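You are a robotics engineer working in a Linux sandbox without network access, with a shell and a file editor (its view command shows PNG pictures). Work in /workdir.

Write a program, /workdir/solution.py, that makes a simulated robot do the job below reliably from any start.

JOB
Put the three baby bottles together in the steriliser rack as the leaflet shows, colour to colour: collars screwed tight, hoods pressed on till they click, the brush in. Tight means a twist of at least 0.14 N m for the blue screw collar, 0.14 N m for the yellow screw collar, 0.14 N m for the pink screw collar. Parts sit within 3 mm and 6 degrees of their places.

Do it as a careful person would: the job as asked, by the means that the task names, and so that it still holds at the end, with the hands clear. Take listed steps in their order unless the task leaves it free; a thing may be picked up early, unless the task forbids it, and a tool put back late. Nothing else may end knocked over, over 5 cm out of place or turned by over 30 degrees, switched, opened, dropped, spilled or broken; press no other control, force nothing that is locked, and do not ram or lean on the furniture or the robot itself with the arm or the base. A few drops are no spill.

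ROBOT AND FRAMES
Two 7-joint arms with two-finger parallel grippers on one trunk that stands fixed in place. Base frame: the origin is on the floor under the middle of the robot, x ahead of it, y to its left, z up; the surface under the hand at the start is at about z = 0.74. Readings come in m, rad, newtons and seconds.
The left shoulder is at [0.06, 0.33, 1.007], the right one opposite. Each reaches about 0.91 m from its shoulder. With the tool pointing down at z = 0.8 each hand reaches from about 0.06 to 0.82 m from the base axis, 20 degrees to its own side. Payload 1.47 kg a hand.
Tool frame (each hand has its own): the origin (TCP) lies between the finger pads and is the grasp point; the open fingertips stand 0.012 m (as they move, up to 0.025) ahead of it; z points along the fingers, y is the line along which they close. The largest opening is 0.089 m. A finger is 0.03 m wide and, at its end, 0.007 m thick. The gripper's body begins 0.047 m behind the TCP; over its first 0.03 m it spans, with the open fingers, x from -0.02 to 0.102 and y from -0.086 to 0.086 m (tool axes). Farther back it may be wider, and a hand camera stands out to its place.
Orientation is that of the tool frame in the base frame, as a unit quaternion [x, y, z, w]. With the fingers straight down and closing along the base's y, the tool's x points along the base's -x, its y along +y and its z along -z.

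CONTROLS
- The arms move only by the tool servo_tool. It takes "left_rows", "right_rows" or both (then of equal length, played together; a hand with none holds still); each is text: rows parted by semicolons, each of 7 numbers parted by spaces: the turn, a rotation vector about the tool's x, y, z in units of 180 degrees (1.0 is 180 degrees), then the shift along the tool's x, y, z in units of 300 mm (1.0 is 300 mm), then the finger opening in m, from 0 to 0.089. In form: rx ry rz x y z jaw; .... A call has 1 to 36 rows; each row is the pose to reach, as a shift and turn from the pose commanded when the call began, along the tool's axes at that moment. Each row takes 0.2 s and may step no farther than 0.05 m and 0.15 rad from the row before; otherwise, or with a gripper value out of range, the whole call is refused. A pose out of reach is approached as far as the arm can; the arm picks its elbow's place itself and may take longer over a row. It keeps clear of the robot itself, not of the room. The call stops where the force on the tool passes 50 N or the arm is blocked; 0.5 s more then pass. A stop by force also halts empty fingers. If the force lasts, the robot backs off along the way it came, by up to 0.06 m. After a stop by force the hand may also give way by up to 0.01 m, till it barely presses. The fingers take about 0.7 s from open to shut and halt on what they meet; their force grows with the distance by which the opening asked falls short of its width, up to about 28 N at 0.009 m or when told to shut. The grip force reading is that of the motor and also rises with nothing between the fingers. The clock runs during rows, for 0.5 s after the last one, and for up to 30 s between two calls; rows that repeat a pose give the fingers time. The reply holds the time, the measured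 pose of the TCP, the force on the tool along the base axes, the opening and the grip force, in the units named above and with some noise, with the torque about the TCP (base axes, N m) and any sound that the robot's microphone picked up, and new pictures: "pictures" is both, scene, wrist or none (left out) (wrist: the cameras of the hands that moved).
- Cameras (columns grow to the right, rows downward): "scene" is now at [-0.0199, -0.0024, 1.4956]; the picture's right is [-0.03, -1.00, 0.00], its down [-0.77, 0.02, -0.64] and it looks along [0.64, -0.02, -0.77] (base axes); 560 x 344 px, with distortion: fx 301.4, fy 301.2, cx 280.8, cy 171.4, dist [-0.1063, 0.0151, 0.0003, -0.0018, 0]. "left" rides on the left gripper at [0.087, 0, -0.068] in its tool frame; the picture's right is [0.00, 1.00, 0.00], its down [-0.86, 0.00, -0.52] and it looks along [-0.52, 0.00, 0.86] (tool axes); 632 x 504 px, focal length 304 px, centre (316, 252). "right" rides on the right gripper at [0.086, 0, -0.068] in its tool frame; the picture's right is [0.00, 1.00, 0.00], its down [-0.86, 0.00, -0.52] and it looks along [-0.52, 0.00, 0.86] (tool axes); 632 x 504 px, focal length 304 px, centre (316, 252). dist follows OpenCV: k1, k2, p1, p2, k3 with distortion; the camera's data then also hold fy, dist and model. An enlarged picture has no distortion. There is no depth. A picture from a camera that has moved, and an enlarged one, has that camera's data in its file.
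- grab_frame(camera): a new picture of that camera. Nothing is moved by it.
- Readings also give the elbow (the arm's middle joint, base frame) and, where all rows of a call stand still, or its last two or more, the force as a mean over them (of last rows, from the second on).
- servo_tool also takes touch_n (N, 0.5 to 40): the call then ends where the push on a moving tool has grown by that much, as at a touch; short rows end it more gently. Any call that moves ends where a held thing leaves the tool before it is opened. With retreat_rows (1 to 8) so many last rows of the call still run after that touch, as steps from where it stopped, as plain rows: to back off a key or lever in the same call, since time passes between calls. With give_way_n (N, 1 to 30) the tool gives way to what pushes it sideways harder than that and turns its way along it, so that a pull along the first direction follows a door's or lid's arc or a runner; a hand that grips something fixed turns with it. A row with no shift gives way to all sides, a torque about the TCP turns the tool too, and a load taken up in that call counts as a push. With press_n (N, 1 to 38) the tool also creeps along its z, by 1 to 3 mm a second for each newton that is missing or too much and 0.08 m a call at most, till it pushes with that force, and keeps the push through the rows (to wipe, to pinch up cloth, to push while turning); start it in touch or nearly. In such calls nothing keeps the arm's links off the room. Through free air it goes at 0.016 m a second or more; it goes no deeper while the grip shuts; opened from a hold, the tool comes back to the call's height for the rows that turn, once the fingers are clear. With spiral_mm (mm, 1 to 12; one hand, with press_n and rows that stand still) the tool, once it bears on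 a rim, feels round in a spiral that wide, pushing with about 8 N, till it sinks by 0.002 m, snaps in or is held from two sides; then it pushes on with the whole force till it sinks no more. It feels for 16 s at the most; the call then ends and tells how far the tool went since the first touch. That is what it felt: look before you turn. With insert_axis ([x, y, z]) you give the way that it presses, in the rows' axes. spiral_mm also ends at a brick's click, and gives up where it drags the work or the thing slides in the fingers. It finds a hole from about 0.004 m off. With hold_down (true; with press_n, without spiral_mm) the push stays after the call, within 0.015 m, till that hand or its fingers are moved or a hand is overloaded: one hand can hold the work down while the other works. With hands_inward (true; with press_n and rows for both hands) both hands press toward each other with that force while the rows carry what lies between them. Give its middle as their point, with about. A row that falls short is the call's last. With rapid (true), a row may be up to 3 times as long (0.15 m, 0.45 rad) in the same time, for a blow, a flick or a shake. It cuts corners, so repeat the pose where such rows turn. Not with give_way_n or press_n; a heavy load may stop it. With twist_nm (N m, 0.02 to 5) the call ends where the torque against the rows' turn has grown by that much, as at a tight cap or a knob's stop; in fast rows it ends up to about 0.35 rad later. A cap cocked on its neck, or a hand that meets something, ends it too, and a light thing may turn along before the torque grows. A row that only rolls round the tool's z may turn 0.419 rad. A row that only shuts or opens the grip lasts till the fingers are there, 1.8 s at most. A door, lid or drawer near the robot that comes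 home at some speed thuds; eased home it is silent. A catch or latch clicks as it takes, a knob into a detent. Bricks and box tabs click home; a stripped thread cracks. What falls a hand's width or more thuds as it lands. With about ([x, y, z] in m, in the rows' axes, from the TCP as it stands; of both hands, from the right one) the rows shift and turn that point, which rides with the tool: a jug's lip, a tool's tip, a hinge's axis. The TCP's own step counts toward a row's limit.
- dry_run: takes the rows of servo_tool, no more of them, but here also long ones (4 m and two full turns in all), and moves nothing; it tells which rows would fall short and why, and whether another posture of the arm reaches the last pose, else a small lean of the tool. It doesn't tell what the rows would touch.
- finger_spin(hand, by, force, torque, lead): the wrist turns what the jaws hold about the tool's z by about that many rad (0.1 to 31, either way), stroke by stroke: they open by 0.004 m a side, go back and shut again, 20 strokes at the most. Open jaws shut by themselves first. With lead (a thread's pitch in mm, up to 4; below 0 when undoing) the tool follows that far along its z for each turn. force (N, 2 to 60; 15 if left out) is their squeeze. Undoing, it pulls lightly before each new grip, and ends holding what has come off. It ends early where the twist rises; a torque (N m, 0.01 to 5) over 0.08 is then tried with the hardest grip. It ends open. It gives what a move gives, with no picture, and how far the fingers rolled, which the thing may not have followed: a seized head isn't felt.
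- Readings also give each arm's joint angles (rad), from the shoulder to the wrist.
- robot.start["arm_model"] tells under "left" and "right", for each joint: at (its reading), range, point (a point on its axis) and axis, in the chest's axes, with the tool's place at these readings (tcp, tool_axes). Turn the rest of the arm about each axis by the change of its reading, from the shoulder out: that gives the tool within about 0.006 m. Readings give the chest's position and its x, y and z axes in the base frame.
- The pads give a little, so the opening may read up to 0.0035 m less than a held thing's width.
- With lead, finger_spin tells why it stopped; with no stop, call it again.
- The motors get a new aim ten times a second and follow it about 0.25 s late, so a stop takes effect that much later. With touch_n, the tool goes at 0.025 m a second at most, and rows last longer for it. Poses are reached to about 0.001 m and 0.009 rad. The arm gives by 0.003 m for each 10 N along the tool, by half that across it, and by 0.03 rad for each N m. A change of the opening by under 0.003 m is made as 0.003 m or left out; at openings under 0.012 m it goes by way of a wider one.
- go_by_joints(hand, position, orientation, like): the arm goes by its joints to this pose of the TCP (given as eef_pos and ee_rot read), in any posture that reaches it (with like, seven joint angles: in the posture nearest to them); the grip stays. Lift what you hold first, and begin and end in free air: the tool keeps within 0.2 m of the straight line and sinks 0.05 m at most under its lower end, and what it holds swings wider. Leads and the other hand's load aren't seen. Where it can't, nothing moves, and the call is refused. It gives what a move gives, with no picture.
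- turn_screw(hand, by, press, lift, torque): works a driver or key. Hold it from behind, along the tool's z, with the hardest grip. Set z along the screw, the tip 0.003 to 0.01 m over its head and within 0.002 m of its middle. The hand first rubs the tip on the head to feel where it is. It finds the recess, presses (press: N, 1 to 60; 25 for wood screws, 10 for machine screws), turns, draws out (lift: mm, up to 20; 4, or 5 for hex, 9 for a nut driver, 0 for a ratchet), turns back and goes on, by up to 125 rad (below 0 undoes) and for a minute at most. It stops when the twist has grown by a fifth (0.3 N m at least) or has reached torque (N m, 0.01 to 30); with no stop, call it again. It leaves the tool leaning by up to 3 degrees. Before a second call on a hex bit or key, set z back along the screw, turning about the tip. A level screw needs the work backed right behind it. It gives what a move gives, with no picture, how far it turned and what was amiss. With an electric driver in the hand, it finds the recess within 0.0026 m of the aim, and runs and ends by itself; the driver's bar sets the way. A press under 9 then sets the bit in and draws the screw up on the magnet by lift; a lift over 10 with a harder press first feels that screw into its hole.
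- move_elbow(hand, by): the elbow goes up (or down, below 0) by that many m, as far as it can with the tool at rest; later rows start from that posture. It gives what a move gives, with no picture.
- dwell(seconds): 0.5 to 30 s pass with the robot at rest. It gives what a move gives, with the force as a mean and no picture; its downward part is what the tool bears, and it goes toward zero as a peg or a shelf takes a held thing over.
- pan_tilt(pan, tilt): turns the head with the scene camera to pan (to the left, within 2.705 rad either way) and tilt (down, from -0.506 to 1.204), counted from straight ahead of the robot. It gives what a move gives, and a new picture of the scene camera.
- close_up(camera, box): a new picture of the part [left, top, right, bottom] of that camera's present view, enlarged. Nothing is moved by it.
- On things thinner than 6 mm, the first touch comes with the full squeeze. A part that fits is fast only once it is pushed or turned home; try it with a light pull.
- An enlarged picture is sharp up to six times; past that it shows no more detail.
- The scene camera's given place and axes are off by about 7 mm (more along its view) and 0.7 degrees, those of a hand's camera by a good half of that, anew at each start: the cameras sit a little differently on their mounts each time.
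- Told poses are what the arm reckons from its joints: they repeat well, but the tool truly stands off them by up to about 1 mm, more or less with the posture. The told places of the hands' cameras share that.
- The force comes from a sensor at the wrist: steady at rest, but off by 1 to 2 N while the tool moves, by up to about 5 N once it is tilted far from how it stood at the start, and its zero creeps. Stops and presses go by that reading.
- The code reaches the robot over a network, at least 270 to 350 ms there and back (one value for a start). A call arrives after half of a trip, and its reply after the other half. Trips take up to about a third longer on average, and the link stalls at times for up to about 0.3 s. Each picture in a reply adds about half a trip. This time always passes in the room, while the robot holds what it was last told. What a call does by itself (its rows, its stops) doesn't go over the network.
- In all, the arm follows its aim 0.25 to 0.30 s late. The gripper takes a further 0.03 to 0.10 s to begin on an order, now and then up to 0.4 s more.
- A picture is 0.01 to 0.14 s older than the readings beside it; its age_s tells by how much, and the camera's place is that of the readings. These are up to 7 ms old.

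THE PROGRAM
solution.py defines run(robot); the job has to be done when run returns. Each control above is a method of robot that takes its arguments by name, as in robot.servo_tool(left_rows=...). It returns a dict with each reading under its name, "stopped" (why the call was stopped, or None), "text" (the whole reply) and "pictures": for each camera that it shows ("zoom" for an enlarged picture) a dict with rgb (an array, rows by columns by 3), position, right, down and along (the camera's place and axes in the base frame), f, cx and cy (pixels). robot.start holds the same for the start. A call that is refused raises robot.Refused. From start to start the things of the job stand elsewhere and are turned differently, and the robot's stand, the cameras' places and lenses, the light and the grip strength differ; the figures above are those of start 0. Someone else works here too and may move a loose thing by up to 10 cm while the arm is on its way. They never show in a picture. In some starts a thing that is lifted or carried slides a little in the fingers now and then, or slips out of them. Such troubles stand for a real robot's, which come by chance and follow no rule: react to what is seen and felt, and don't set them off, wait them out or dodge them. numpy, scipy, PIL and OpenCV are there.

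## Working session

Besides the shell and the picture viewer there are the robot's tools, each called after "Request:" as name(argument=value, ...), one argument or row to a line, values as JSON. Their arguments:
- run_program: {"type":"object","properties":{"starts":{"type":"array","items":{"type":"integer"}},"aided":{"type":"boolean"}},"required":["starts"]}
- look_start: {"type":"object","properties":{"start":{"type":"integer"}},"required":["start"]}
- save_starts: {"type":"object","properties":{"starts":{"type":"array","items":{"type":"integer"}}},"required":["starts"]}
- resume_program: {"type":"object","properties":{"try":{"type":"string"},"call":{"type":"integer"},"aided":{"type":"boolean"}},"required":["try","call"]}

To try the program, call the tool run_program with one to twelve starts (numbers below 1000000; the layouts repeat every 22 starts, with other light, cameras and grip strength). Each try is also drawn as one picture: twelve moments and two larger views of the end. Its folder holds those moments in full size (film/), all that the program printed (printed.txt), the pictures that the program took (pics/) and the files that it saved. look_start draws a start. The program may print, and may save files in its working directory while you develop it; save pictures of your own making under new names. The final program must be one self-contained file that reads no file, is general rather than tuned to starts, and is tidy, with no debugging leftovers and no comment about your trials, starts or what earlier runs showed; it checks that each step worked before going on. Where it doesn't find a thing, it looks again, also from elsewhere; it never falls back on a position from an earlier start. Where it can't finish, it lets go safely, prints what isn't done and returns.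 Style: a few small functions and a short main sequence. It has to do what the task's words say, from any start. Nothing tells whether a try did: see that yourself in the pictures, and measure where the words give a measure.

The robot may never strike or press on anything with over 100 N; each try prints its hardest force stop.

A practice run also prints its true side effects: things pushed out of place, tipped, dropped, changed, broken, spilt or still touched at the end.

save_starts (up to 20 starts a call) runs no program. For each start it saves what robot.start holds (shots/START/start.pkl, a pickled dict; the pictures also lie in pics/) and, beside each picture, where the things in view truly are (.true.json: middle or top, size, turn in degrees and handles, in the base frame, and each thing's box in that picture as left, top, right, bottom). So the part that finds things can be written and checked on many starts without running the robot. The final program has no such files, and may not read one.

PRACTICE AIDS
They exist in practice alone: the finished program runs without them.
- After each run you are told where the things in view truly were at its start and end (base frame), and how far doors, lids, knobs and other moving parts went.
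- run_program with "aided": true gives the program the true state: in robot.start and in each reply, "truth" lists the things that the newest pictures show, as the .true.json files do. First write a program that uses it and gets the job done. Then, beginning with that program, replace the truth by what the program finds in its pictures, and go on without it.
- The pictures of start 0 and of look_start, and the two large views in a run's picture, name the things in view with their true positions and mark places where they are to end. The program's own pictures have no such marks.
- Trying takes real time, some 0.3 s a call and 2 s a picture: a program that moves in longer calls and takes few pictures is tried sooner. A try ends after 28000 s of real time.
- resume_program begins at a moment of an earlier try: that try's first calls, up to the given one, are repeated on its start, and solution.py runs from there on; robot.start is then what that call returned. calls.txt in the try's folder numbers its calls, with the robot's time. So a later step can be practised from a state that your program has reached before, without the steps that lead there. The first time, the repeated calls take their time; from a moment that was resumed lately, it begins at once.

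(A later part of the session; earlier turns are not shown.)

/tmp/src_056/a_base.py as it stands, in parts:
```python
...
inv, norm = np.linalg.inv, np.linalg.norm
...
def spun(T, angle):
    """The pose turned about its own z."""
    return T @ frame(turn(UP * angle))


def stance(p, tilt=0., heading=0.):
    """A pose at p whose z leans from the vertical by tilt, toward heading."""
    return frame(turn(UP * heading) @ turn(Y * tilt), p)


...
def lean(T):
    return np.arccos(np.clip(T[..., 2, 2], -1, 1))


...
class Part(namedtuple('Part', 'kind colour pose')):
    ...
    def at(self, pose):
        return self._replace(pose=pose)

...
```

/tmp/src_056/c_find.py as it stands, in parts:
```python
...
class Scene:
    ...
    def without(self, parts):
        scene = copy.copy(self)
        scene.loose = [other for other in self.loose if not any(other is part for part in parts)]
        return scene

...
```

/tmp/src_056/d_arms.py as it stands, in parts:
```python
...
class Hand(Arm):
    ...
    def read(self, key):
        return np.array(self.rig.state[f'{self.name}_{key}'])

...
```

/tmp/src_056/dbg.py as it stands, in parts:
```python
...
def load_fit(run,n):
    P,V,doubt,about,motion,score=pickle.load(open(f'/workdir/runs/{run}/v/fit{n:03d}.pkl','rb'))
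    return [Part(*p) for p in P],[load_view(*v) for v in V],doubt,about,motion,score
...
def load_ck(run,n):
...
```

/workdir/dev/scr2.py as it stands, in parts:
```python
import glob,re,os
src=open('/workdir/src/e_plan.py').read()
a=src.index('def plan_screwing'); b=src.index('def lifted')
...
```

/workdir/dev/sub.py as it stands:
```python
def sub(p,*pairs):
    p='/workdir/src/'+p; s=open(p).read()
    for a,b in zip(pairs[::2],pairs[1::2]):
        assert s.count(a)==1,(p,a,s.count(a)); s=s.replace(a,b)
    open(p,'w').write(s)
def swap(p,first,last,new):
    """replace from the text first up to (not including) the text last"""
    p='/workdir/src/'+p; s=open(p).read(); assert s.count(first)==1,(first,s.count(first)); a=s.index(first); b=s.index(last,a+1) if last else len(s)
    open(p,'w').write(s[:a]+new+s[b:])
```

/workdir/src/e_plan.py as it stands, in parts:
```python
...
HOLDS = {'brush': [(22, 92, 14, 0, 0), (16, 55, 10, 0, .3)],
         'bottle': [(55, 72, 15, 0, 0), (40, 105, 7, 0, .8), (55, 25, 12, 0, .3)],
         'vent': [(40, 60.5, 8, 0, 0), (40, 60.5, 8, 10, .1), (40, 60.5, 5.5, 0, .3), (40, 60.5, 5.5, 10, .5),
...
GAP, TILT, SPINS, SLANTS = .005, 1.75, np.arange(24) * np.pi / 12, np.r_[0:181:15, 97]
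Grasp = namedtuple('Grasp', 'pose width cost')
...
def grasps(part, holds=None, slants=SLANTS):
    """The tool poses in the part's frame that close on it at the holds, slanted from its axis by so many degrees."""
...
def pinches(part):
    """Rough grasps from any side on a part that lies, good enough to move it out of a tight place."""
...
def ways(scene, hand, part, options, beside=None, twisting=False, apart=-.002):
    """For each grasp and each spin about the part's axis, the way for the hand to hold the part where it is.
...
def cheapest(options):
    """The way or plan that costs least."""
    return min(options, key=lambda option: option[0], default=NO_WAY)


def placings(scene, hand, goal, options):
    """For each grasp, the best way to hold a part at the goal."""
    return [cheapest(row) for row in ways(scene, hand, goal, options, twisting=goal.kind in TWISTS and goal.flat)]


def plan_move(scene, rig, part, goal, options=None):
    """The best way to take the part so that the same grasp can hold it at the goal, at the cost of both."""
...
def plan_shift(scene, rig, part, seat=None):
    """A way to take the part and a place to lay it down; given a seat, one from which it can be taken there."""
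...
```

View /workdir/v.png

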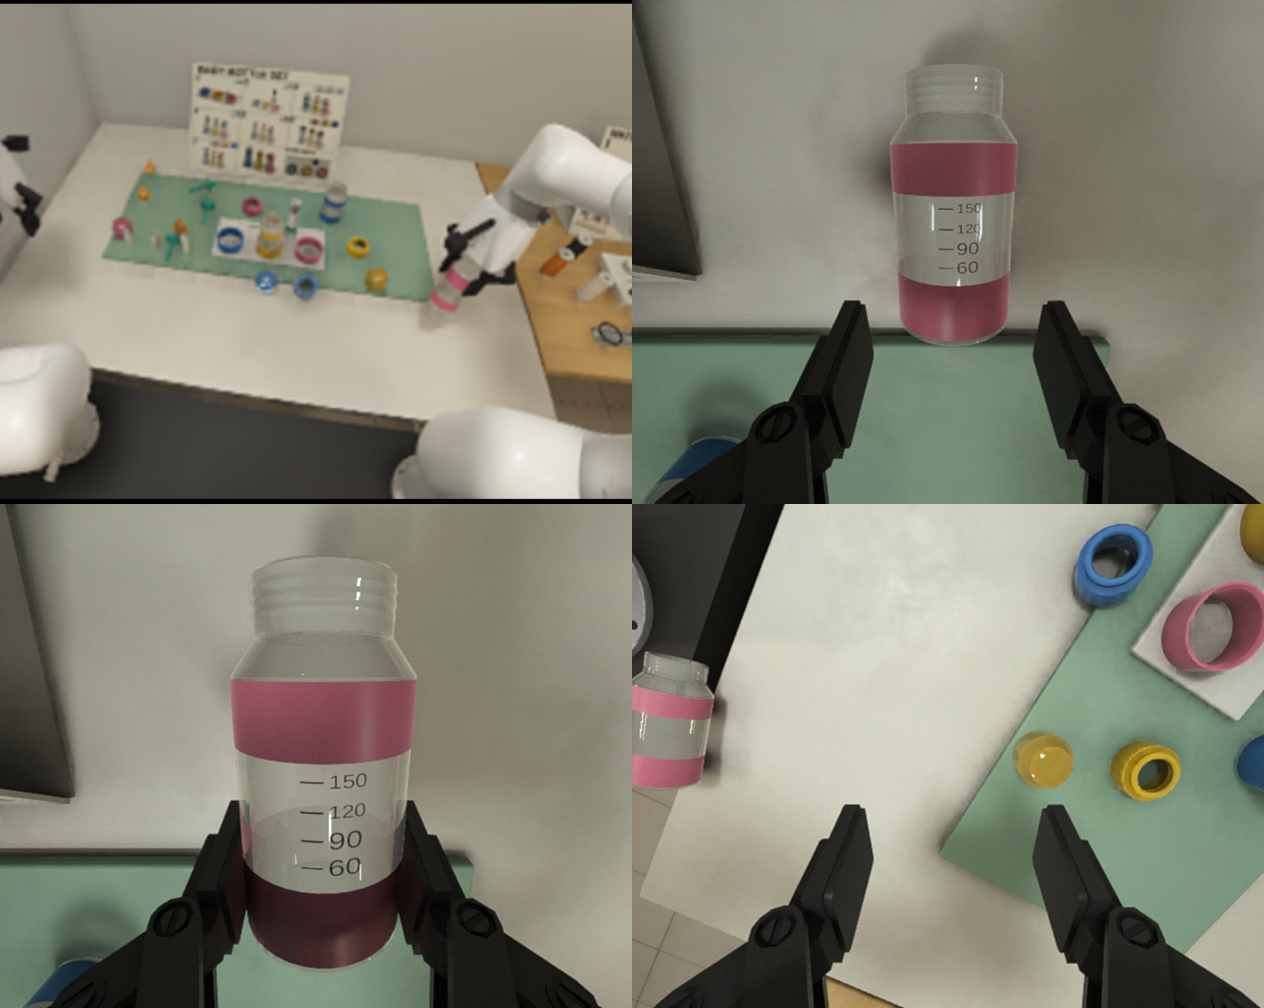

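```bash
cd /workdir; ./t3 060_start120 36 82 170 | grep -v "fit" | cut -c1-170; grep -A16 "survey #" runs/060_start120/trace.txt | grep -E "survey|pink bottle" | head; echo; ./t3 060_start132 125 215 170 | grep -E "==|TROUBLE|way|survey" ; grep -A14 "survey #" runs/060_start132/trace.txt | grep -E "survey|vent" | grep -v fit
```

```text
#36 {l1} p=[0.5415,0.0544,0.8391] F=[0.3,-0.2,0.2] w=0.0648 
#37 {pic,l7} p=[0.541,0.0549,0.9588] F=[0.4,-0.2,0.0] w=0.0648 
 == bottle pink #37
 TROUBLE there is no way to handle the pink bottle
#38 go_by {left} p=[0.2999,0.4642,1.0598] F=[0.3,-0.1,0.0] w=0.0648 
 survey #44 rack [0.5432 0.0535 0.76 ] 14 loose; 2 done
 == bottle blue #44
 way right cost=0.4 w=0.055 slant=15 tilt=15 p=[ 0.693 -0.2579 0.8306]
#45 go_by {left} p=[0.2995,0.4644,1.0599] F=[0.0,-0.1,0.4] w=0.0888 
#46 go_by {right} p=[0.6727,-0.3416,0.9486] F=[0.4,0.4,-0.2] w=0.0888 
#47 {pic,r2} p=[0.6723,-0.3443,0.9474] F=[0.0,0.1,-0.2] w=0.0648 
#48 {r2} p=[0.6717,-0.2596,0.9474] F=[0.4,0.6,-0.1] w=0.0648 
#49 {pic,r3,T6} p=[0.6815,-0.2574,0.8743] F=[0.5,0.4,-0.1] w=0.0648 
#50 {r2,T6} p=[0.6927,-0.2576,0.8312] F=[0.3,0.8,-0.2] w=0.0648 
#51 {r1} p=[0.6925,-0.2575,0.8304] F=[0.4,0.5,0.1] w=0.0544 
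#52 {pic,r4} p=[0.6926,-0.2571,0.8806] F=[0.2,0.7,-0.7] w=0.0544 
 way right cost=0.1 w=0.055 slant=15 tilt=15 p=[0.541 0.1473 0.8378]
#53 {r3} p=[0.6923,-0.2582,1.0046] F=[0.6,0.9,-0.8] w=0.0544 
#54 go_by {right} p=[0.5292,0.1295,1.0057] F=[-0.1,0.2,0.2] w=0.0544 
#55 {pic,r3} p=[0.5316,0.1404,0.9502] F=[0.2,0.5,0.0] w=0.0544 
#56 {pic,r3,T6} p=[0.5418,0.1476,0.876] F=[0.0,0.3,0.1] w=0.0544 
#57 {r1,T6} p=[0.5418,0.1475,0.876] F=[0.0,0.1,0.0] w=0.0544 
#58 {r25,T6} p=[0.5418,0.1478,0.8386] F=[-0.5,-0.1,5.3] w=0.0544 
#59 {r1} p=[0.5418,0.1477,0.8386] F=[-0.1,0.4,0.5] w=0.0644 
#60 {pic,r7} p=[0.529,0.1319,0.9518] F=[0.1,0.2,0.3] w=0.0644 
 == bottle pink #60
 TROUBLE there is no way to handle the pink bottle
#61 go_by {right} p=[0.2999,-0.3566,1.0606] F=[0.1,0.2,0.2] w=0.0644 
 survey #67 rack [0.5429 0.0538 0.76 ] 13 loose; 3 done
 == bottle pink #67
#68 go_by {left} p=[0.2993,0.4643,1.0599] F=[0.0,-0.3,0.1] w=0.0888 
#69 go_by {right} p=[0.8202,-0.2497,0.8917] F=[-0.1,0.2,-0.5] w=0.0884 
#70 {pic,r2} p=[0.8204,-0.2503,0.8927] F=[0.4,0.1,0.0] w=0.0644 
#71 {pic,r3,T6} p=[0.8305,-0.242,0.8209] F=[0.0,0.4,0.4] w=0.0644 
#72 {r2,T6} p=[0.8408,-0.2297,0.7777] F=[0.5,0.2,0.6] w=0.0644 
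#73 {r1} p=[0.8408,-0.2298,0.7776] F=[0.3,0.1,0.2] w=0.054 
#74 {pic,r4} p=[0.8406,-0.2295,0.8277] F=[0.2,0.1,-0.3] w=0.054 
 way right cost=0.8 w=0.055 slant=105 tilt=16 p=[ 0.395 -0.2146 0.777 ]
#75 {r3} p=[0.8008,-0.2315,0.9249] F=[0.2,0.5,-0.1] w=0.054 
#76 go_by {right} p=[0.396,-0.2149,0.927] F=[-0.4,-0.2,0.8] w=0.054 
#77 {r3} p=[0.3954,-0.2148,0.8277] F=[-0.6,-0.3,0.8] w=0.054 
#78 {r2,T6} p=[0.3957,-0.2146,0.7776] F=[-0.1,-0.2,1.7] w=0.054 stopped in row 2: TOUCH
#79 {r1} p=[0.3956,-0.2146,0.7775] F=[-0.4,-0.1,1.2] w=0.0652 
#80 {pic,r7} p=[0.4088,-0.2314,0.8948] F=[-0.3,-0.5,1.1] w=0.0652 
 TROUBLE the pink bottle had to be moved first
#81 go_by {right} p=[0.3,-0.3565,1.0601] F=[-0.1,0.3,0.5] w=0.0652 
    survey #6 rack [0.5432 0.0536 0.76  ] 16 loose; 0 done
      pink bottle [ 0.876  -0.2255  0.7682] tilt 89
    survey #44 rack [0.5432 0.0535 0.76  ] 14 loose; 2 done
      pink bottle [ 0.8755 -0.2253  0.7681] tilt 90
    survey #67 rack [0.5429 0.0538 0.76  ] 13 loose; 3 done
      pink bottle [ 0.8756 -0.2253  0.7693] tilt 89
    survey #87 rack [0.5431 0.0537 0.76  ] 13 loose; 3 done
      pink bottle [ 0.3778 -0.1854  0.7672] tilt 90
    survey #132 rack [0.543  0.0537 0.76  ] 12 loose; 4 done
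    survey #508 rack [0.5451 0.0546 0.76  ] 0 loose; 22 done

 TROUBLE the part does not sit in its place
 survey #142 rack [0.5441 0.0542 0.76 ] 11 loose; 5 done
 == vent blue #142
 way left cost=1.8 w=0.017 slant=15 tilt=11 p=[ 0.5458 -0.0388 0.9079]
 way left cost=0.2 w=0.017 slant=19 tilt=19 p=[0.5424 0.1501 0.9098]
 == vent pink #157
 way left cost=4.3 w=0.040 slant=90 tilt=15 p=[0.7975 0.483 0.777 ]
 TROUBLE there is no way to handle the vent
 way left cost=1.1 w=0.040 slant=91 tilt=16 p=[0.7983 0.4835 0.7795]
 survey #174 rack [0.5447 0.0536 0.76 ] 10 loose; 6 done
 == vent pink #174
 way left cost=5.4 w=0.040 slant=90 tilt=16 p=[0.794 0.4796 0.7764]
 TROUBLE there is no way to handle the vent
 way left cost=1.4 w=0.040 slant=92 tilt=28 p=[0.7921 0.4873 0.7804]
 survey #194 rack [0.5439 0.0539 0.76 ] 10 loose; 6 done
 == vent pink #194
 way left cost=6.4 w=0.040 slant=90 tilt=16 p=[0.7925 0.4748 0.7762]
 TROUBLE there is no way to handle the vent
 way left cost=1.9 w=0.040 slant=92 tilt=28 p=[0.7954 0.4688 0.7783]
 survey #214 rack [0.5443 0.0537 0.76 ] 10 loose; 6 done
 == vent pink #214
 way left cost=6.7 w=0.017 slant=90 tilt=21 p=[0.8157 0.4836 0.7848]
    survey #6 rack [0.5436 0.0531 0.76  ] 16 loose; 0 done
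      vent [0.4486 0.022  0.7776] tilt 0
    survey #39 rack [0.5428 0.053  0.76  ] 15 loose; 1 done
      vent [0.4489 0.0219 0.7776] tilt 0
      vent [0.7814 0.4736 0.7554] tilt 75
    survey #142 rack [0.5441 0.0542 0.76  ] 11 loose; 5 done
      vent [0.7819 0.4739 0.7557] tilt 75
      vent [ 0.5376 -0.0454  0.8548] tilt 13
    == vent blue #142 t=440.0 real=633
    survey #174 rack [0.5447 0.0536 0.76  ] 10 loose; 6 done
      vent [0.7779 0.4719 0.755 ] tilt 74
    == vent pink #174 t=550.2 real=785
    survey #194 rack [0.5439 0.0539 0.76  ] 10 loose; 6 done
      vent [0.7758 0.4692 0.7545] tilt 74
    == vent pink #194 t=612.9 real=854
    survey #214 rack [0.5443 0.0537 0.76  ] 10 loose; 6 done
      vent [0.7789 0.4679 0.7552] tilt 75
    == vent pink #214 t=672.9 real=926
    survey #532 rack [0.5454 0.0538 0.76  ] 0 loose; 22 done
```

```bash
cd /workdir; cat src/dbg.py | head -80; cat dev/cover.py; cat dev/mock.py | head -80
```

```text
import json,pickle,time
from PIL import Image
np.set_printoptions(precision=4, suppress=True, linewidth=200)
def start(s): return pickle.load(open(f'/workdir/shots/{s}/start.pkl','rb'))
def calib(st): return {h:(find_mount(st['pictures'][h],st[h+'_grip_width']),white_balance(st['pictures'][h]['rgb'])) for h in('left','right')}
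def load_log(run):
    st=start(run.split('start')[1]); C=calib(st); V={}
    for p in pickle.load(open(f'/workdir/runs/{run}/log.pkl','rb')):
        h=p['hand']; s=p['state']
        if h!='scene': V[p['name']]=View(p,s[h+'_eef_pos'],s[h+'_grip_width'],*C[h]); V[p['name']].state=s
    for h in C: V['s'+h[0]]=View(st['pictures'][h],st[h+'_eef_pos'],st[h+'_grip_width'],*C[h])
    return V
def truth(s):
    th={}
    for c in ('scene','left','right'):
        for t in json.load(open(f'/workdir/shots/{s%22}/pics/000_{c}.true.json'))['things']: th[(t['name'],tuple(t['centre']))]=t
    return list(th.values())
KIND={'bottle':'bottle','collar':'collar','hood':'hood','tube':'vent','teat':'teat','brush':'brush','rack':'rack'}
def kc(t):
    w=t['name'].split(); k=KIND.get(w[-1],'other')
    return k,(w[0] if k in('bottle','collar','hood') else 'orange' if k=='teat' else 'teal')
def draw(view,items,k=1,gamma=0.8,crop=None):
    im=(255*np.clip(view.rgb,0,1)**gamma).astype(np.uint8); im=cv2.resize(im,None,fx=k,fy=k,interpolation=cv2.INTER_CUBIC)
    for e in edges(items,[view],.002):
        for u,f,m in zip(view.pixel(e.points),e.found,e.miss): cv2.circle(im,tuple(((u*k-.5)*16).astype(int)),16,(255,255,255) if f and abs(m)<max(1/e.scale,.0007) else (255,0,0),-1,cv2.LINE_AA,4)
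    if crop:
        c=(view.pixel(items[0].middle)*k).astype(int); im=np.pad(im,((crop,crop),(crop,crop),(0,0))); c=np.clip(c,0,view.size*k); im=im[c[1]:c[1]+2*crop,c[0]:c[0]+2*crop]
    return im
def sheet(ims,cols,name='/workdir/v.png',scale=1):
    h=max(i.shape[0] for i in ims); w=max(i.shape[1] for i in ims); M=np.zeros((h*((len(ims)+cols-1)//cols),w*cols,3),np.uint8)
    for k,i in enumerate(ims): M[h*(k//cols):h*(k//cols)+i.shape[0],w*(k%cols):w*(k%cols)+i.shape[1]]=i
    if scale!=1: M=cv2.resize(M,None,fx=scale,fy=scale,interpolation=cv2.INTER_AREA)
    Image.fromarray(M).save(name)
SURVEYS=[0,1,2,3,5,10,12,13,15,18,19,21]
class FakeRobot:
    def __init__(s,n): s.start=start(n)
def load_scene(s):
    sc=Scene(); sc.board,sc.rack,sc.leaflet,L=pickle.load(open(f'/workdir/dev/scene{s}.pkl','rb')); sc.loose=[Part(*p) for p in L]; return sc
def wtxt(sc,w,part):
    r=room(sc,w.tool[None],sweep(w.grasp.width,GAP),surroundings(sc,sc.things(part)[1]))[0]
    return f"{np.degrees(np.pi-lean(w.tool)):.0f}/{r*1000:.0f}"
def upto(s,job):
    sc=load_scene(s); rig=Rig(FakeRobot(s))
    for h in rig.hands: h.rest[1,3]=np.clip(sc.board[1,3]+.41*h.side,-.52,.52)
    for h in rig.hands: rig.state[h.name+'_joint angles']=h.posture(h.rest)
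    for j in JOBS[:JOBS.index(job)]: sc.done.add(j)
    gone={k for k,_ in JOBS if all(j in sc.done for j in JOBS if j[0]==k)}
    sc.loose=[p for p in sc.loose if p.kind not in gone]; return sc,rig
def why(sc,hand,part,G,beside=None):
    own,rest=sc.things(part)
    if beside is None: beside=hand.other.body(hand.other.rest,hand.other.posture(hand.other.rest),WIDE)+[0,0,0,.04]
    obs=np.vstack([surroundings(sc,rest),beside])
    for g in G:
        tools=np.array([spun(part.pose,a)@g.pose for a in SPINS]); B=sweep(g.width,GAP)
        r=room(sc,tools,B,obs); gr=room(sc,tools,B,obs[:0]); o=clearance(tools,B,cloud(own)); q,ok=hand.solve(tools); ok=ok<np.inf; q2,ok2=hand.approach(np.array([hover(t) for t in tools]),q); ok2&=strain(q2)<np.inf; jump=np.abs(q2-q).max(1)>.8; ac=elbow_room(sc,hand,q,obs)>0; ac2=elbow_room(sc,hand,q2,obs)>0
        txt=''.join('_' if gr[i]<.001 else 'x' if r[i]<.001 else 'o' if o[i]<-.001 else 't' if np.pi-lean(tools[i])>TILT else 'r' if not ok[i] else 'h' if not ok2[i] else 'j' if jump[i] else 'a' if not ac[i] else 'A' if not ac2[i] else str(min(9,int(r[i]*1000))) for i in range(24))
        if set(txt)!={'_'}: print(hand.name[0],f'{g.width*1000:.0f} h{g.pose[2,3]*1000:.0f} {180-np.degrees(lean(g.pose)):4.0f} {"top" if g.pose[2,0]>=0 else "bot"}',txt)
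def load_view(f,screens=None,things=()):
    p,tcp,w,m,g,tr=pickle.load(open(f,'rb')); v=View({**p,'rgb':cv2.imdecode(p['rgb'],1)},tcp,w,m,g); v.truth=tr
    if screens: v.screens=screens
    v.things=[Part(*t) for t in things]
    return v
def load_fit(run,n):
    P,V,doubt,about,motion,score=pickle.load(open(f'/workdir/runs/{run}/v/fit{n:03d}.pkl','rb'))
    return [Part(*p) for p in P],[load_view(*v) for v in V],doubt,about,motion,score
def show_fits(run,ns,cols=4,scale=.6):
    ims=[]
    for n in ns:
        P,V,doubt,about,motion,score=load_fit(run,n); im=draw(V[-1],[p.at(motion@p.pose) for p in P])
        cv2.putText(im,f'{n} {P[0].name} {score:.2f}',(5,28),0,1,(0,0,0),4); cv2.putText(im,f'{n} {P[0].name} {score:.2f}',(5,28),0,1,(255,255,0),2); ims.append(im)
    sheet(ims,cols,scale=scale)
def load_ck(run,n):
    c=pickle.load(open(f'/workdir/runs/{run}/ck_{n:04d}.pkl','rb')); sc=Scene(); sc.board,sc.rack,sc.leaflet,sc.done,L=c['scene']; sc.loose=[Part(*p) for p in L]
    class R: start=c['start']
    rig=Rig(R); rig.state=dict(rig.state)
    for h,d in zip(rig.hands,c['hands']):
        h.rest[1,3]=np.clip(sc.board[1,3]+.41*h.side,-.52,.52); h.__dict__.update(d); rig.state[h.name+'_joint angles']=h.posture(h.aim)
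        rig.state[h.name+'_eef_pos']=h.aim[:3,3]; rig.state[h.name+'_ee_rot']=Rotation.from_matrix(h.aim[:3,:3]).as_quat()
    return sc,rig
import collections
rng=np.random.default_rng(SEED)
def sample_pose(sc,kind,colour):
    while True:
        tilt=rng.choice(TILTS[kind]); c=sc.rack[:3,3]+[rng.uniform(-.14,.16),rng.uniform(-.2,.2),0]
        p=Part(kind,colour,stance(c,np.radians(tilt),rng.uniform(0,6.3))@frame(p=-UP*SHAPES[kind].height/2)); p=p.at(moved(p.pose,-UP*sc.gap(p)))
        T=sc.things()[1]; obs=KDTree(cloud(T)[:,:3])
        inside=any(norm((t.middle-p.middle)[:2])<t.shape.radius+.005 for t in T)
        g=sc.ground(p.points)
        if obs.query(p.points)[0].min()>.004 and not inside and (g.min()==g.max() or (p.points[:,2]-g)[g==g.min()].min()<.001): return p
TILTS=dict(vent=[74,74,140],teat=[0,111,111],collar=[0,180,90],hood=[0,180,90],brush=[88],bottle=[90])
def decide(sc,rig,part,seat):
    c=plan_move(sc,rig,part,seat).cost
    if c<LAST_RESORT: return 'direct'
    near=sorted(sc.without([part]).loose,key=lambda p:norm(p.middle-np.array([part.middle,seat.middle]),axis=1).min())[:4]
    if plan_move(sc.without(near),rig,part,seat).cost<LAST_RESORT: return 'room'
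    if plan_shift(sc,rig,part,seat)[1]: return 'shift'
    if c<np.inf: return 'vague'
    if plan_shift(sc,rig,part)[1]: return 'NONE(movable)'
    if plan_shift(sc.without(near),rig,part,seat)[1]: return 'NONE(room+shift)'
    return 'NONE'
for kind in KINDS:
    C=collections.Counter(); t=time.time(); bad=[]
    for i in range(N):
        s=rng.choice(SURVEYS); job=(kind,'blue' if kind!='brush' else 'socket'); sc,rig=upto(s,job); seat=sc.seat(*job)
        sc.loose=[p for p in sc.loose if p.kind!=kind]; part=sample_pose(sc,kind,seat.colour); sc.loose.append(part)
        r=decide(sc,rig,part,seat); C[r]+=1
        if r[0]=='N': bad.append((int(s),part.pose)); print('   ',kind,r,s,np.round((part.middle-sc.rack[:3,3])*1000),f'tilt {np.degrees(lean(part.pose)):.0f} head {np.degrees(np.arctan2(*part.pose[1::-1,2])):.0f}')
    pickle.dump(bad,open(f'/workdir/dev/bad_{kind}.pkl','wb')); print(kind,dict(C),f'{time.time()-t:.0f}s',flush=True)
class Mock:
    Refused=KeyError
    def __init__(s,n):
        s.start=start(n); s.st=dict(s.start); s.rows=0; s.calls=0; s.turned=0
    def go_by_joints(s,hand,position,orientation,like):
        s.calls+=1; s.st=dict(s.st); s.st['text']=''; s.st['stopped']=None
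        s.st[hand+'_eef_pos']=position; s.st[hand+'_ee_rot']=orientation; s.st[hand+'_joint angles']=like; return s.st
    def servo_tool(s,**k):
        s.calls+=1; s.st=dict(s.st); s.st['text']='heard: snap' if 'press_n' in k else ''; s.st['stopped']=None
        for h in RIG.hands:
            if h.name+'_rows' in k:
                R=np.array([r.split() for r in k[h.name+'_rows'].split(';')],float); s.rows+=len(R); assert len(R)<=36
                Ts=[np.eye(4)]+[frame(turn(r[:3]*np.pi),r[3:6]*.3) for r in R]
                for a,b in zip(Ts,Ts[1:]): assert close(a,b,.05,.15),'step'
                assert 0<=R[-1,6]<=.089
                T=h.pose@Ts[-1]; q,ok=h.approach(T[None],h.joints[None])
                if len(R)>12 and 'touch_n' not in k and 'press_n' not in k: q,ok=h.posture(T)[None],[True]
                if not ok[0]: OUT.append(f'!UNREACHED {T[:3,3]} {np.round(q[0],1)}')
                s.st[h.name+'_eef_pos']=T[:3,3].tolist(); s.st[h.name+'_ee_rot']=Rotation.from_matrix(T[:3,:3]).as_quat().tolist(); s.st[h.name+'_joint angles']=q[0].tolist()
                s.st[h.name+'_grip_width']=R[-1,6] or h.span
        return s.st
_R=Rig.__init__
def _r(self,robot):
    global RIG; _R(self,robot); RIG=self
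Rig.__init__=_r
class MV:
    def __init__(s,h): s.tool=h.pose; s.screens=[]; s.things=[]; s.eye=(h.pose@CAMERA)[:3,3]
    def among(s,*a): return s
Hand.view=lambda h:MV(h)
def track(*a): return .9,np.eye(4)
def agreement(*a): return .9
def fit(*a): return np.eye(4)
def inspect(*a): pass
def stroke(hand,start,angle,careful=0):
    hand.move(start); hand.grip(0); hand.move(threaded(hand.aim,angle)); hand.grip(.062); return True
def upd(self,views):
    if self.rack is None: self.__dict__.update(MAKE(S).__dict__)
    return True
Scene.update=upd
MAKE=globals().get('MAKE',load_scene)
_f=feasible
def feasible(w,p):
    w=_f(w,p)
    if VERBOSE: OUT.append(f"{p.kind[:2]}{w.hand.name[0]}{w.grasp.width*1000:.0f}:{w.cost:.1f}/{180-np.degrees(lean(w.tool)):.0f}{'NEG' if w.joints[5]<0 else ''}")
    elif w.cost>3.5: OUT.append(f"{p.kind[:2]}:{w.cost:.1f}")
    return w
_ps=plan_swings
def plan_swings(scene,hand,goal,posture):
    t=time.time(); poses,post=_ps(scene,hand,goal,posture); o=hand.other
    if not len(poses): OUT.append('!NOSWING'); return poses,post
    obs=np.vstack([surroundings(scene,scene.things()[1]),o.body(o.pose,o.joints,o.width)])
    spare=min(swing_room(scene,hand,*leg,obs) for leg in zip(post,post[1:])); SW.append((len(poses)-1,spare,time.time()-t,poses[0][2,3]-hand.aim[2,3],poses[-1][2,3]-goal[2,3]))
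    if spare<.02: OUT.append(f'[spare {spare*1000:.0f} legs {len(poses)-1} z {poses[0][2,3]:.2f} {hand.name[0]} {hand.held.kind if hand.held else ""}]')
    return poses,post
VERBOSE=globals().get('VERBOSE')
for S in SS:
    OUT=[]; SW=[]; t0=time.time(); m=Mock(S); run(m); SW=np.array(SW)
    print(S,f'{time.time()-t0:.0f}s rows {m.rows} calls {m.calls} swings {len(SW)} legs {np.bincount(SW[:,0].astype(int))[1:]} t {SW[:,2].sum():.0f} lift {SW[:,3].max():.2f} {SW[:,4].max():.2f}',' '.join(OUT),flush=True)
```

```bash
cd /workdir; ./t3 060_start132 157 235 200 | cut -c1-200 | grep -v "rot=0.[0-9] err.*tilt 0\." | head -120
```

```text
#157 {pic,l7} p=[0.5173,0.158,1.0212] F=[0.3,-0.4,-0.6] w=0.0272 
 fit138 vent n=1 was=0.74 score=0.86 d=[ 3.7 -0.1 3.1] rot=7.0 err=[2.2 0.7 3.1] tilt 7.0/0
 == vent pink #157
 way left cost=4.3 w=0.040 slant=90 tilt=15 p=[0.7975 0.483 0.777 ]
#158 go_by {left} p=[0.7793,0.4717,0.8945] F=[0.3,-0.3,-0.6] w=0.0272 
#159 {pic,l2} p=[0.7794,0.473,0.8947] F=[0.4,-0.2,-0.7] w=0.0503 
 fit139 vent n=1 was=0.66 score=0.77 d=[-0.4 0.3 0.1] rot=1.1 err=[-0.6 -0.8 1.8] tilt 73.9/74
#160 {pic,l3,T6} p=[0.7855,0.477,0.8203] F=[0.5,-0.2,-0.4] w=0.0503 
 fit140 vent n=2 was=0.78 score=0.82 d=[-0.1 -0.1 -0.8] rot=0.6 err=[-0.7 -0.9 1. ] tilt 74.5/74
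#161 {l2,T6} p=[0.7966,0.4836,0.7766] F=[0.6,-0.6,-0.8] w=0.0503 
#162 {l1} p=[0.7963,0.4836,0.7762] F=[0.4,-0.5,-0.6] w=0.0384 
#163 {pic,l4} p=[0.7968,0.483,0.8267] F=[0.4,0.2,-0.8] w=0.0384 
 fit141 held vent n=1 was=0.46 score=0.67 d=[-1.7 -0.5 -2.2] rot=1.4 err=[-1.8 -1. -0.8] tilt 75.7/74
 TROUBLE there is no way to handle the vent
 way left cost=1.1 w=0.040 slant=91 tilt=16 p=[0.7983 0.4835 0.7795]
#164 {l1} p=[0.7982,0.4832,0.8295] F=[0.0,-0.2,-0.7] w=0.0384 
#165 {l1,T6} p=[0.7982,0.4832,0.7829] F=[0.5,-0.2,-0.4] w=0.0384 
#166 {l1} p=[0.7981,0.4831,0.7828] F=[0.3,0.0,-0.4] w=0.05 
#167 {pic,l7} p=[0.7784,0.4713,0.8995] F=[0.2,0.4,-0.2] w=0.0503 
#168 go_by {left} p=[0.2997,0.4637,1.0601] F=[-0.4,0.3,-0.9] w=0.05 
 fit148 vent n=4 was=0.88 score=0.89 d=[-0.7 0.7 1. ] rot=2.7 err=[-1. 0.3 1. ] tilt 2.7/0
 fit150 vent n=4 was=0.73 score=0.88 d=[ 2.2 -0.3 1.7] rot=4.8 err=[1.4 0.2 1.7] tilt 4.8/0
 survey #174 rack [0.5447 0.0536 0.76 ] 10 loose; 6 done
 == vent pink #174
 way left cost=5.4 w=0.040 slant=90 tilt=16 p=[0.794 0.4796 0.7764]
#175 go_by {right} p=[0.3002,-0.3565,1.0601] F=[0.6,0.0,-0.2] w=0.0887 
#176 go_by {left} p=[0.7747,0.4701,0.8933] F=[0.4,0.1,0.0] w=0.0887 
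#177 {pic,l2} p=[0.7744,0.4699,0.8934] F=[0.2,0.1,-0.1] w=0.05 
 fit151 vent n=1 was=0.65 score=0.80 d=[-0.4 0.3 0.5] rot=0.8 err=[-0.5 0.2 1.4] tilt 73.9/74
#178 {pic,l3,T6} p=[0.7818,0.4743,0.8202] F=[0.5,0.3,-0.3] w=0.05 
 fit152 vent n=2 was=0.81 score=0.83 d=[-0.1 -0.2 -0.3] rot=0.6 err=[-0.6 -0. 1.1] tilt 74.5/74
#179 {l2,T6} p=[0.7932,0.4796,0.7759] F=[0.2,0.0,-0.8] w=0.05 
#180 {l1} p=[0.7931,0.4806,0.7764] F=[0.3,0.2,-0.5] w=0.0384 
#181 {pic,l4} p=[0.7934,0.4801,0.8266] F=[0.5,-0.1,-0.7] w=0.0384 
 fit153 held vent n=1 was=0.33 score=0.64 d=[-2.4 -0.5 -4.8] rot=2.5 err=[-2.6 -2. -3.5] tilt 76.7/74
 TROUBLE there is no way to handle the vent
 way left cost=1.4 w=0.040 slant=92 tilt=28 p=[0.7921 0.4873 0.7804]
#182 {l2} p=[0.7637,0.4749,0.9016] F=[0.5,-0.2,-0.5] w=0.0384 
#183 go_by {left} p=[0.7667,0.4795,0.9014] F=[0.2,0.0,-0.5] w=0.0384 
#184 {l2} p=[0.7922,0.4873,0.8312] F=[0.3,0.0,-0.5] w=0.0384 
#185 {l1,T6} p=[0.7921,0.4874,0.7839] F=[0.6,0.3,-0.4] w=0.0384 
#186 {l1} p=[0.792,0.4874,0.7837] F=[0.5,0.1,-0.2] w=0.0503 
#187 {pic,l7} p=[0.7586,0.5024,0.8936] F=[0.4,0.4,-0.7] w=0.0503 
#188 go_by {left} p=[0.2999,0.4637,1.0599] F=[0.3,0.2,-0.7] w=0.0503 
 fit158 pink bottle n=4 was=0.72 score=0.78 d=[ 0.3 0.1 -2.2] rot=2.0 err=[-0.2 0. -2.2] tilt 2.0/0
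 fit160 vent n=3 was=0.72 score=0.77 d=[ 1.3 -0.3 -0. ] rot=3.0 err=[ 0.2 -0.3 -0. ] tilt 3.0/0
 survey #194 rack [0.5439 0.0539 0.76 ] 10 loose; 6 done
 == vent pink #194
 way left cost=6.4 w=0.040 slant=90 tilt=16 p=[0.7925 0.4748 0.7762]
#195 go_by {right} p=[0.2997,-0.3562,1.0603] F=[1.0,-0.3,-0.2] w=0.0887 
#196 go_by {left} p=[0.7716,0.4679,0.8923] F=[0.0,-0.4,-0.8] w=0.0887 
#197 {pic,l2} p=[0.7718,0.4678,0.8924] F=[-0.2,-0.1,-0.7] w=0.05 
 fit163 vent n=1 was=0.67 score=0.81 d=[-0.7 -0.2 0.9] rot=0.7 err=[-0.9 0.1 1.4] tilt 74.1/74
#198 {pic,l3,T6} p=[0.7802,0.471,0.8201] F=[0.1,0.3,-0.5] w=0.05 
 fit164 vent n=2 was=0.85 score=0.85 d=[-0.1 0. -0.1] rot=0.2 err=[-1. 0.1 1.3] tilt 74.3/74
#199 {l2,T6} p=[0.7916,0.4748,0.7756] F=[0.3,0.3,-0.3] w=0.05 
#200 {l1} p=[0.7914,0.4747,0.7755] F=[0.2,0.3,-0.2] w=0.0384 
#201 {pic,l4} p=[0.7911,0.4748,0.8248] F=[-0.1,0.2,-0.6] w=0.0384 
 fit165 held vent n=1 was=0.42 score=0.60 d=[-1.2 -0.6 -2.2] rot=2.3 err=[-3.1 -0.6 -2.3] tilt 76.4/74
 TROUBLE there is no way to handle the vent
 way left cost=1.9 w=0.040 slant=92 tilt=28 p=[0.7954 0.4688 0.7783]
#202 {l2} p=[0.7618,0.4692,0.9003] F=[0.2,0.8,-0.5] w=0.0384 
#203 go_by {left} p=[0.7694,0.4678,0.9001] F=[0.0,0.4,-0.5] w=0.0384 
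#204 {l2} p=[0.7952,0.4684,0.8285] F=[0.0,-0.4,-1.2] w=0.0384 
#205 {l2,T6} p=[0.7958,0.4688,0.7758] F=[-0.4,0.6,2.0] w=0.0384 
#206 {l1} p=[0.7958,0.4685,0.7738] F=[0.4,1.5,1.2] w=0.05 
#207 {pic,l7} p=[0.7816,0.4343,0.8846] F=[0.0,1.0,-0.5] w=0.05 
#208 go_by {left} p=[0.3002,0.4642,1.0602] F=[0.3,0.9,-0.5] w=0.05 
 fit170 pink bottle n=4 was=0.75 score=0.73 d=[ 0.4 0.9 -4. ] rot=1.6 err=[ 0.5 0.6 -4. ] tilt 1.6/0
 fit172 vent n=4 was=0.88 score=0.87 d=[-0.6 0.8 0.3] rot=3.3 err=[-1.3 0.5 0.3] tilt 3.3/0
 fit174 vent n=4 was=0.72 score=0.89 d=[1.2 0.3 0.1] rot=1.0 err=[-0.4 0.9 0.1] tilt 1.0/0
 survey #214 rack [0.5443 0.0537 0.76 ] 10 loose; 6 done
 == vent pink #214
 way left cost=6.7 w=0.017 slant=90 tilt=21 p=[0.8157 0.4836 0.7848]
#215 go_by {right} p=[0.3002,-0.3558,1.0604] F=[1.0,-0.7,0.2] w=0.0887 
#216 go_by {left} p=[0.7907,0.498,0.8993] F=[0.1,0.6,-0.9] w=0.0887 
#217 {pic,l2} p=[0.7908,0.4977,0.8997] F=[0.0,0.6,-0.8] w=0.0269 
 fit175 vent n=1 was=0.54 score=0.77 d=[-0.1 1.1 1.2] rot=1.5 err=[-0.2 0.1 2.4] tilt 73.9/74
#218 {pic,l3,T6} p=[0.7998,0.4933,0.828] F=[0.3,0.1,-0.6] w=0.0269 
 fit176 vent n=2 was=0.75 score=0.78 d=[ 0.1 0.2 -0.3] rot=0.5 err=[-0.1 0.2 2.1] tilt 74.3/74
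#219 {l2,T6} p=[0.8137,0.4844,0.7838] F=[0.7,0.5,-0.5] w=0.0269 
#220 {l1} p=[0.8136,0.4845,0.7837] F=[-0.2,0.5,-0.7] w=0.018 
#221 {pic,l4} p=[0.8141,0.4842,0.8339] F=[0.2,0.4,-0.3] w=0.018 
 fit177 held vent n=1 was=0.64 score=0.70 d=[0.2 0.2 0.6] rot=0.8 err=[-1.4 0.1 0.3] tilt 74.6/74
 way left cost=3.5 w=0.017 slant=90 tilt=90 p=[ 0.5261 -0.0352 0.8961]
#222 {l6} p=[0.6987,0.4501,1.0558] F=[0.0,0.1,-1.1] w=0.018 
 REFUSED
#223 {l20} p=[0.4841,-0.0201,1.0594] F=[0.0,0.6,-0.5] w=0.018 
#224 {pic,l3} p=[0.4839,-0.0219,0.9932] F=[0.3,0.8,-0.2] w=0.018 
#225 {pic,l3,T6} p=[0.5247,-0.0338,0.9649] F=[0.2,0.5,-0.4] w=0.018 
#226 {l1,T6} p=[0.5246,-0.0339,0.9651] F=[0.2,0.5,-0.4] w=0.018 
#227 {l2,T6} p=[0.5249,-0.0339,0.8957] F=[-0.8,0.7,4.4] w=0.0177 
#228 {l1} p=[0.5248,-0.0338,0.8957] F=[0.2,0.5,0.2] w=0.0272 
#229 {pic,l6} p=[0.4489,-0.0085,0.9329] F=[0.6,0.5,-0.1] w=0.0272 
 fit192 vent n=1 was=0.78 score=0.85 d=[-2.2 1.2 1.8] rot=1.6 err=[-3.6 1.1 1.8] tilt 1.6/0
 == teat yellow #229
 way left cost=0.5 w=0.030 slant=0 tilt=0 p=[0.577 0.3979 0.786 ]
#230 {l1} p=[0.4487,-0.0087,0.956] F=[-0.1,0.6,-0.4] w=0.0405 
#231 go_by {left} p=[0.5131,0.1953,0.9561] F=[0.6,0.3,-0.6] w=0.0405 
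#232 go_by {left} p=[0.5771,0.3982,0.9559] F=[-0.5,0.4,-0.6] w=0.0405 
#233 {pic,l3} p=[0.5771,0.3979,0.9053] F=[-0.1,0.5,-0.7] w=0.0405 
#234 {pic,l3,T6} p=[0.577,0.398,0.8306] F=[-0.4,0.8,-0.4] w=0.0405 
#235 {l2,T6} p=[0.5765,0.3981,0.7849] F=[-0.4,0.7,-1.0] w=0.0405 
```

```bash
cd /workdir; src/py <<'E'
sc,rig=load_ck('060_start132',157)
seat=sc.seat('vent','pink'); part=[p for p in sc.loose if p.kind=='vent'][0]
way=plan_move(sc,rig,part,seat); h=way.hand
print(way.cost, way.grasp.pose, way.grasp.cost)
why(sc.without([part]),h,seat,[way.grasp])
for n in (141,142,143,144):
    P,V,doubt,about,motion,score=load_fit('060_start132',n)
    held=inv(V[0].tool)@motion@P[0].pose
    print(n,score); g=Grasp(inv(held),.04,0); print(g.pose)
    why(sc.without([part]),h,seat,[g._replace(pose=inv(spun(held,s))) for s in SPINS[:6:2]/6])
    h.held=part.at(held); h.span=.04
    print(cheapest(placings(sc.without([part]),h,seat,[Grasp(inv(spun(held,s)),.04,0) for s in SPINS[:6]/6])).cost)
    h.held=None
E
```

```text
4.278744954732923 [[ 0.      0.      1.     -0.0159]
 [ 0.     -1.      0.      0.    ]
 [ 1.      0.     -0.      0.0605]
 [ 0.      0.      0.      1.    ]] 0.0
l 40 h61   90 top aarAhrrrrrrxxxxxxxxxxxx5
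141 0.6674350725996705
[[-0.0211 -0.125   0.9919 -0.0179]
 [ 0.0053 -0.9921 -0.1249  0.0024]
 [ 0.9998  0.0026  0.0216  0.0621]
 [ 0.      0.      0.      1.    ]]
l 40 h62   91 top aaarArrrrrrxxxxxxxxxxxxx
l 40 h62   91 top aaarArrrrrrrxxxxxxxxxxxx
l 40 h62   91 top aaaAAhrrrrrrxxxxxxxxxxxx
inf
142 0.6674350725996705
[[-0.0211 -0.125   0.9919 -0.0179]
 [ 0.0053 -0.9921 -0.1249  0.0024]
 [ 0.9998  0.0026  0.0216  0.0621]
 [ 0.      0.      0.      1.    ]]
l 40 h62   91 top aaarArrrrrrxxxxxxxxxxxxx
l 40 h62   91 top aaarArrrrrrrxxxxxxxxxxxx
l 40 h62   91 top aaaAAhrrrrrrxxxxxxxxxxxx
inf
143 0.6675598004419363
[[-0.0214 -0.1248  0.9919 -0.0179]
 [ 0.0053 -0.9922 -0.1247  0.0024]
 [ 0.9998  0.0026  0.0219  0.0621]
 [ 0.      0.      0.      1.    ]]
l 40 h62   91 top aaarArrrrrrxxxxxxxxxxxxx
l 40 h62   91 top aaarArrrrrrrxxxxxxxxxxxx
l 40 h62   91 top aaaAAhrrrrrrxxxxxxxxxxxx
inf
144 0.6680592854042717
[[-0.0203 -0.1247  0.992  -0.0179]
 [ 0.0054 -0.9922 -0.1247  0.0024]
 [ 0.9998  0.0028  0.0208  0.0621]
 [ 0.      0.      0.      1.    ]]
l 40 h62   91 top aaarArrrrrrxxxxxxxxxxxxx
l 40 h62   91 top aaarArrrrrrrxxxxxxxxxxxx
l 40 h62   91 top aaaAAhrrrrrrxxxxxxxxxxxx
inf
```

```bash
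cd /workdir; src/py <<'E'
for n in (37,60,67):
    sc,rig=load_ck('060_start120',n)
    seat=sc.seat('bottle','pink'); part=[p for p in sc.loose if p.name=='pink bottle'][0]; h=rig.hands[1]
    print(n,part.middle,np.degrees(lean(part.pose)),np.degrees(np.arctan2(*part.pose[1::-1,2])), sc.leaflet[:,1].min(), sc.leaflet[:,0].min())
    tilt, heading = lean(part.pose), np.arctan2(*part.pose[1::-1, 2])
    P=part.at(stance(part.pose[:3,3],tilt,heading))
    if n!=37: why(sc.without([part]),h,P,[g for g in grasps(part) if 80<180-np.degrees(lean(g.pose))<170])
    print('pinches',len(pinches(part)),[round(cheapest(r).cost,1) for r in ways(sc,h,part,pinches(part)) if cheapest(r).cost<99])
E
```

```text
37 [ 0.876  -0.2255  0.7682] 89.00198818935891 2.392265296781578 -0.14900003051757799 0.794Traceback (most recent call last):
  File "/tmp/run_16155.py", line 1648, in <module>
    print('pinches',len(pinches(part)),[round(cheapest(r).cost,1) for r in ways(sc,h,part,pinches(part)) if cheapest(r).cost<99])
                                                                           ~~~~^^^^^^^^^^^^^^^^^^^^^^^^^
  File "/tmp/run_16155.py", line 1035, in ways
    tools = np.array([spun(pose, spin) for spin in SPINS]) @ np.array([grasp.pose for grasp in options])[:, None]
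            ~~~~~~~~~~~~~~~~~~~~~~~~~~~~~~~~~~~~~~~~~~~~~~~^~~~~~~~~~~~~~~~~~~~~~~~~~~~~~~~~~~~~~~~~~~~~~~~~~~~~~
ValueError: matmul: Input operand 1 has a mismatch in its core dimension 0, with gufunc signature (n?,k),(k,m?)->(n?,m?) (size 0 is different from 4)
```

```bash
cd /workdir; src/py <<'E'
for n in (60,67):
    sc,rig=load_ck('060_start120',n)
    seat=sc.seat('bottle','pink'); part=[p for p in sc.loose if p.name=='pink bottle'][0]; h=rig.hands[1]
    print(n,part.middle,np.degrees(lean(part.pose)),np.degrees(np.arctan2(*part.pose[1::-1,2])), sc.leaflet[:,1].min(), sc.leaflet[:,0].min())
    tilt, heading = lean(part.pose), np.arctan2(*part.pose[1::-1, 2])
    P=part.at(stance(part.pose[:3,3],tilt,heading))
    why(sc.without([part]),h,P,[g for g in grasps(part) if 80<180-np.degrees(lean(g.pose))<170])
E
```

```text
60 [ 0.8755 -0.2253  0.7681] 89.7322780272136 2.22227006252968 -0.151000030517578 0.794
r 55 h72   90 top xr_____________________x
r 55 h72   90 bot xr_____________________x
r 55 h70  105 top x_______________________
r 55 h70  105 bot x_______________________
r 55 h71   97 top xr_____________________x
r 55 h71   97 bot xr_____________________x
r 55 h25   90 top xr_____________________x
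r 55 h25   90 bot xr_____________________x
r 55 h22  105 top xr_____________________x
r 55 h22  105 bot xr_____________________x
r 55 h20  120 top x_______________________
r 55 h20  120 bot x_______________________
r 55 h24   97 top xr_____________________x
r 55 h24   97 bot xr_____________________x
67 [ 0.8756 -0.2253  0.7693] 88.81094380955254 2.0974405168424877 -0.14700003051757798 0.794
r 55 h72   90 top xr_____________________x
r 55 h72   90 bot xr_____________________x
r 55 h70  105 top xr_____________________x
r 55 h70  105 bot xr_____________________x
r 55 h71   97 top xr_____________________x
r 55 h71   97 bot xr_____________________x
r 55 h25   90 top xr_____________________x
r 55 h25   90 bot xr_____________________x
r 55 h22  105 top x2_____________________x
r 55 h22  105 bot xr_____________________x
r 55 h20  120 top x_______________________
r 55 h20  120 bot x_______________________
r 55 h24   97 top xr_____________________x
r 55 h24   97 bot xr_____________________x
```

```bash
cd /workdir; python3 - <<'E'
exec(open('/workdir/dev/sub.py').read())
sub('e_plan.py',"[(55, 72, 15, 0, 0), (40, 105, 7, 0, .8), (55, 25, 12, 0, .3)]","[(55, 72, 15, 0, 0), (55, 50, 7, 0, .4), (40, 105, 7, 0, .8), (55, 25, 7, 0, 1.2)]")
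E
src/py <<'E'
for run,n in (('060_start120',60),('060_start120',67),('060_start123',38)):
    sc,rig=load_ck(run,n)
    seat=sc.seat('bottle','pink'); part=[p for p in sc.loose if p.name=='pink bottle'][0]; h=rig.hands[1]
    print(n,part.middle,np.degrees(lean(part.pose)),np.degrees(np.arctan2(*part.pose[1::-1,2])), sc.leaflet[:,1].min(), sc.leaflet[:,0].min())
    tilt, heading = lean(part.pose), np.arctan2(*part.pose[1::-1, 2])
    P=part.at(stance(part.pose[:3,3],tilt,heading))
    why(sc.without([part]),h,P,[g for g in grasps(part) if 80<180-np.degrees(lean(g.pose))<170 and g.pose[2,0]>=0])
    t=time.time(); w,goal=plan_shift(sc,rig,part,seat); print(w.cost,w.grasp.cost,180-np.degrees(lean(w.grasp.pose)),goal.middle,np.degrees(lean(goal.pose)),time.time()-t)
E
```

```text
60 [ 0.8755 -0.2253  0.7681] 89.7322780272136 2.22227006252968 -0.151000030517578 0.794
r 55 h72   90 top xr_____________________x
r 55 h70  105 top x_______________________
r 55 h71   97 top xr_____________________x
r 55 h50   90 top xrr___________________xx
r 55 h46  105 top xr_____________________x
r 55 h43  120 top x1_____________________x
r 55 h48   97 top xr_____________________x
r 55 h25   90 top xrr___________________xx
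r 55 h21  105 top xr_____________________x
r 55 h18  120 top x4_____________________x
r 55 h15  135 top 41_____________________x
r 55 h12  150 top a_______________________
r 55 h23   97 top xr_____________________x
4.543428203692925 0.4 120.0 [ 0.378  -0.186   0.7676] 89.99999999999999 3.42561411857605
67 [ 0.8756 -0.2253  0.7693] 88.81094380955254 2.0974405168424877 -0.14700003051757798 0.794
r 55 h72   90 top xr_____________________x
r 55 h70  105 top xr_____________________x
r 55 h71   97 top xr_____________________x
r 55 h50   90 top xrr___________________xx
r 55 h46  105 top xr_____________________x
r 55 h43  120 top x5_____________________x
r 55 h48   97 top xrr___________________xx
r 55 h25   90 top xrr___________________xx
r 55 h21  105 top x7_____________________x
r 55 h18  120 top x4_____________________x
r 55 h15  135 top 52_____________________x
r 55 h12  150 top aa_____________________x
r 55 h23   97 top xr_____________________x
3.817920832448943 0.4 120.0 [ 0.378  -0.186   0.7676] 89.99999999999999 3.5959384441375732
38 [ 0.8612 -0.3014  0.7664] 88.80506799625196 0.6717263925125041 -0.1549999999999998 0.794
r 55 h72   90 top rr_____________________r
r 55 h70  105 top r_______________________
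r 55 h71   97 top r_______________________
r 55 h50   90 top rr_____________________r
r 55 h46  105 top rr_____________________r
r 55 h43  120 top 92_____________________2
r 55 h48   97 top rr_____________________r
r 55 h25   90 top rr_____________________r
r 55 h21  105 top 94_____________________4
r 55 h18  120 top 91_____________________1
r 55 h15  135 top 9_______________________
r 55 h12  150 top 8_______________________
r 55 h23   97 top rr_____________________r
2.321691985677557 0.4 120.0 [ 0.638  -0.316   0.7796] 89.99999999999999 3.38132381439209
```

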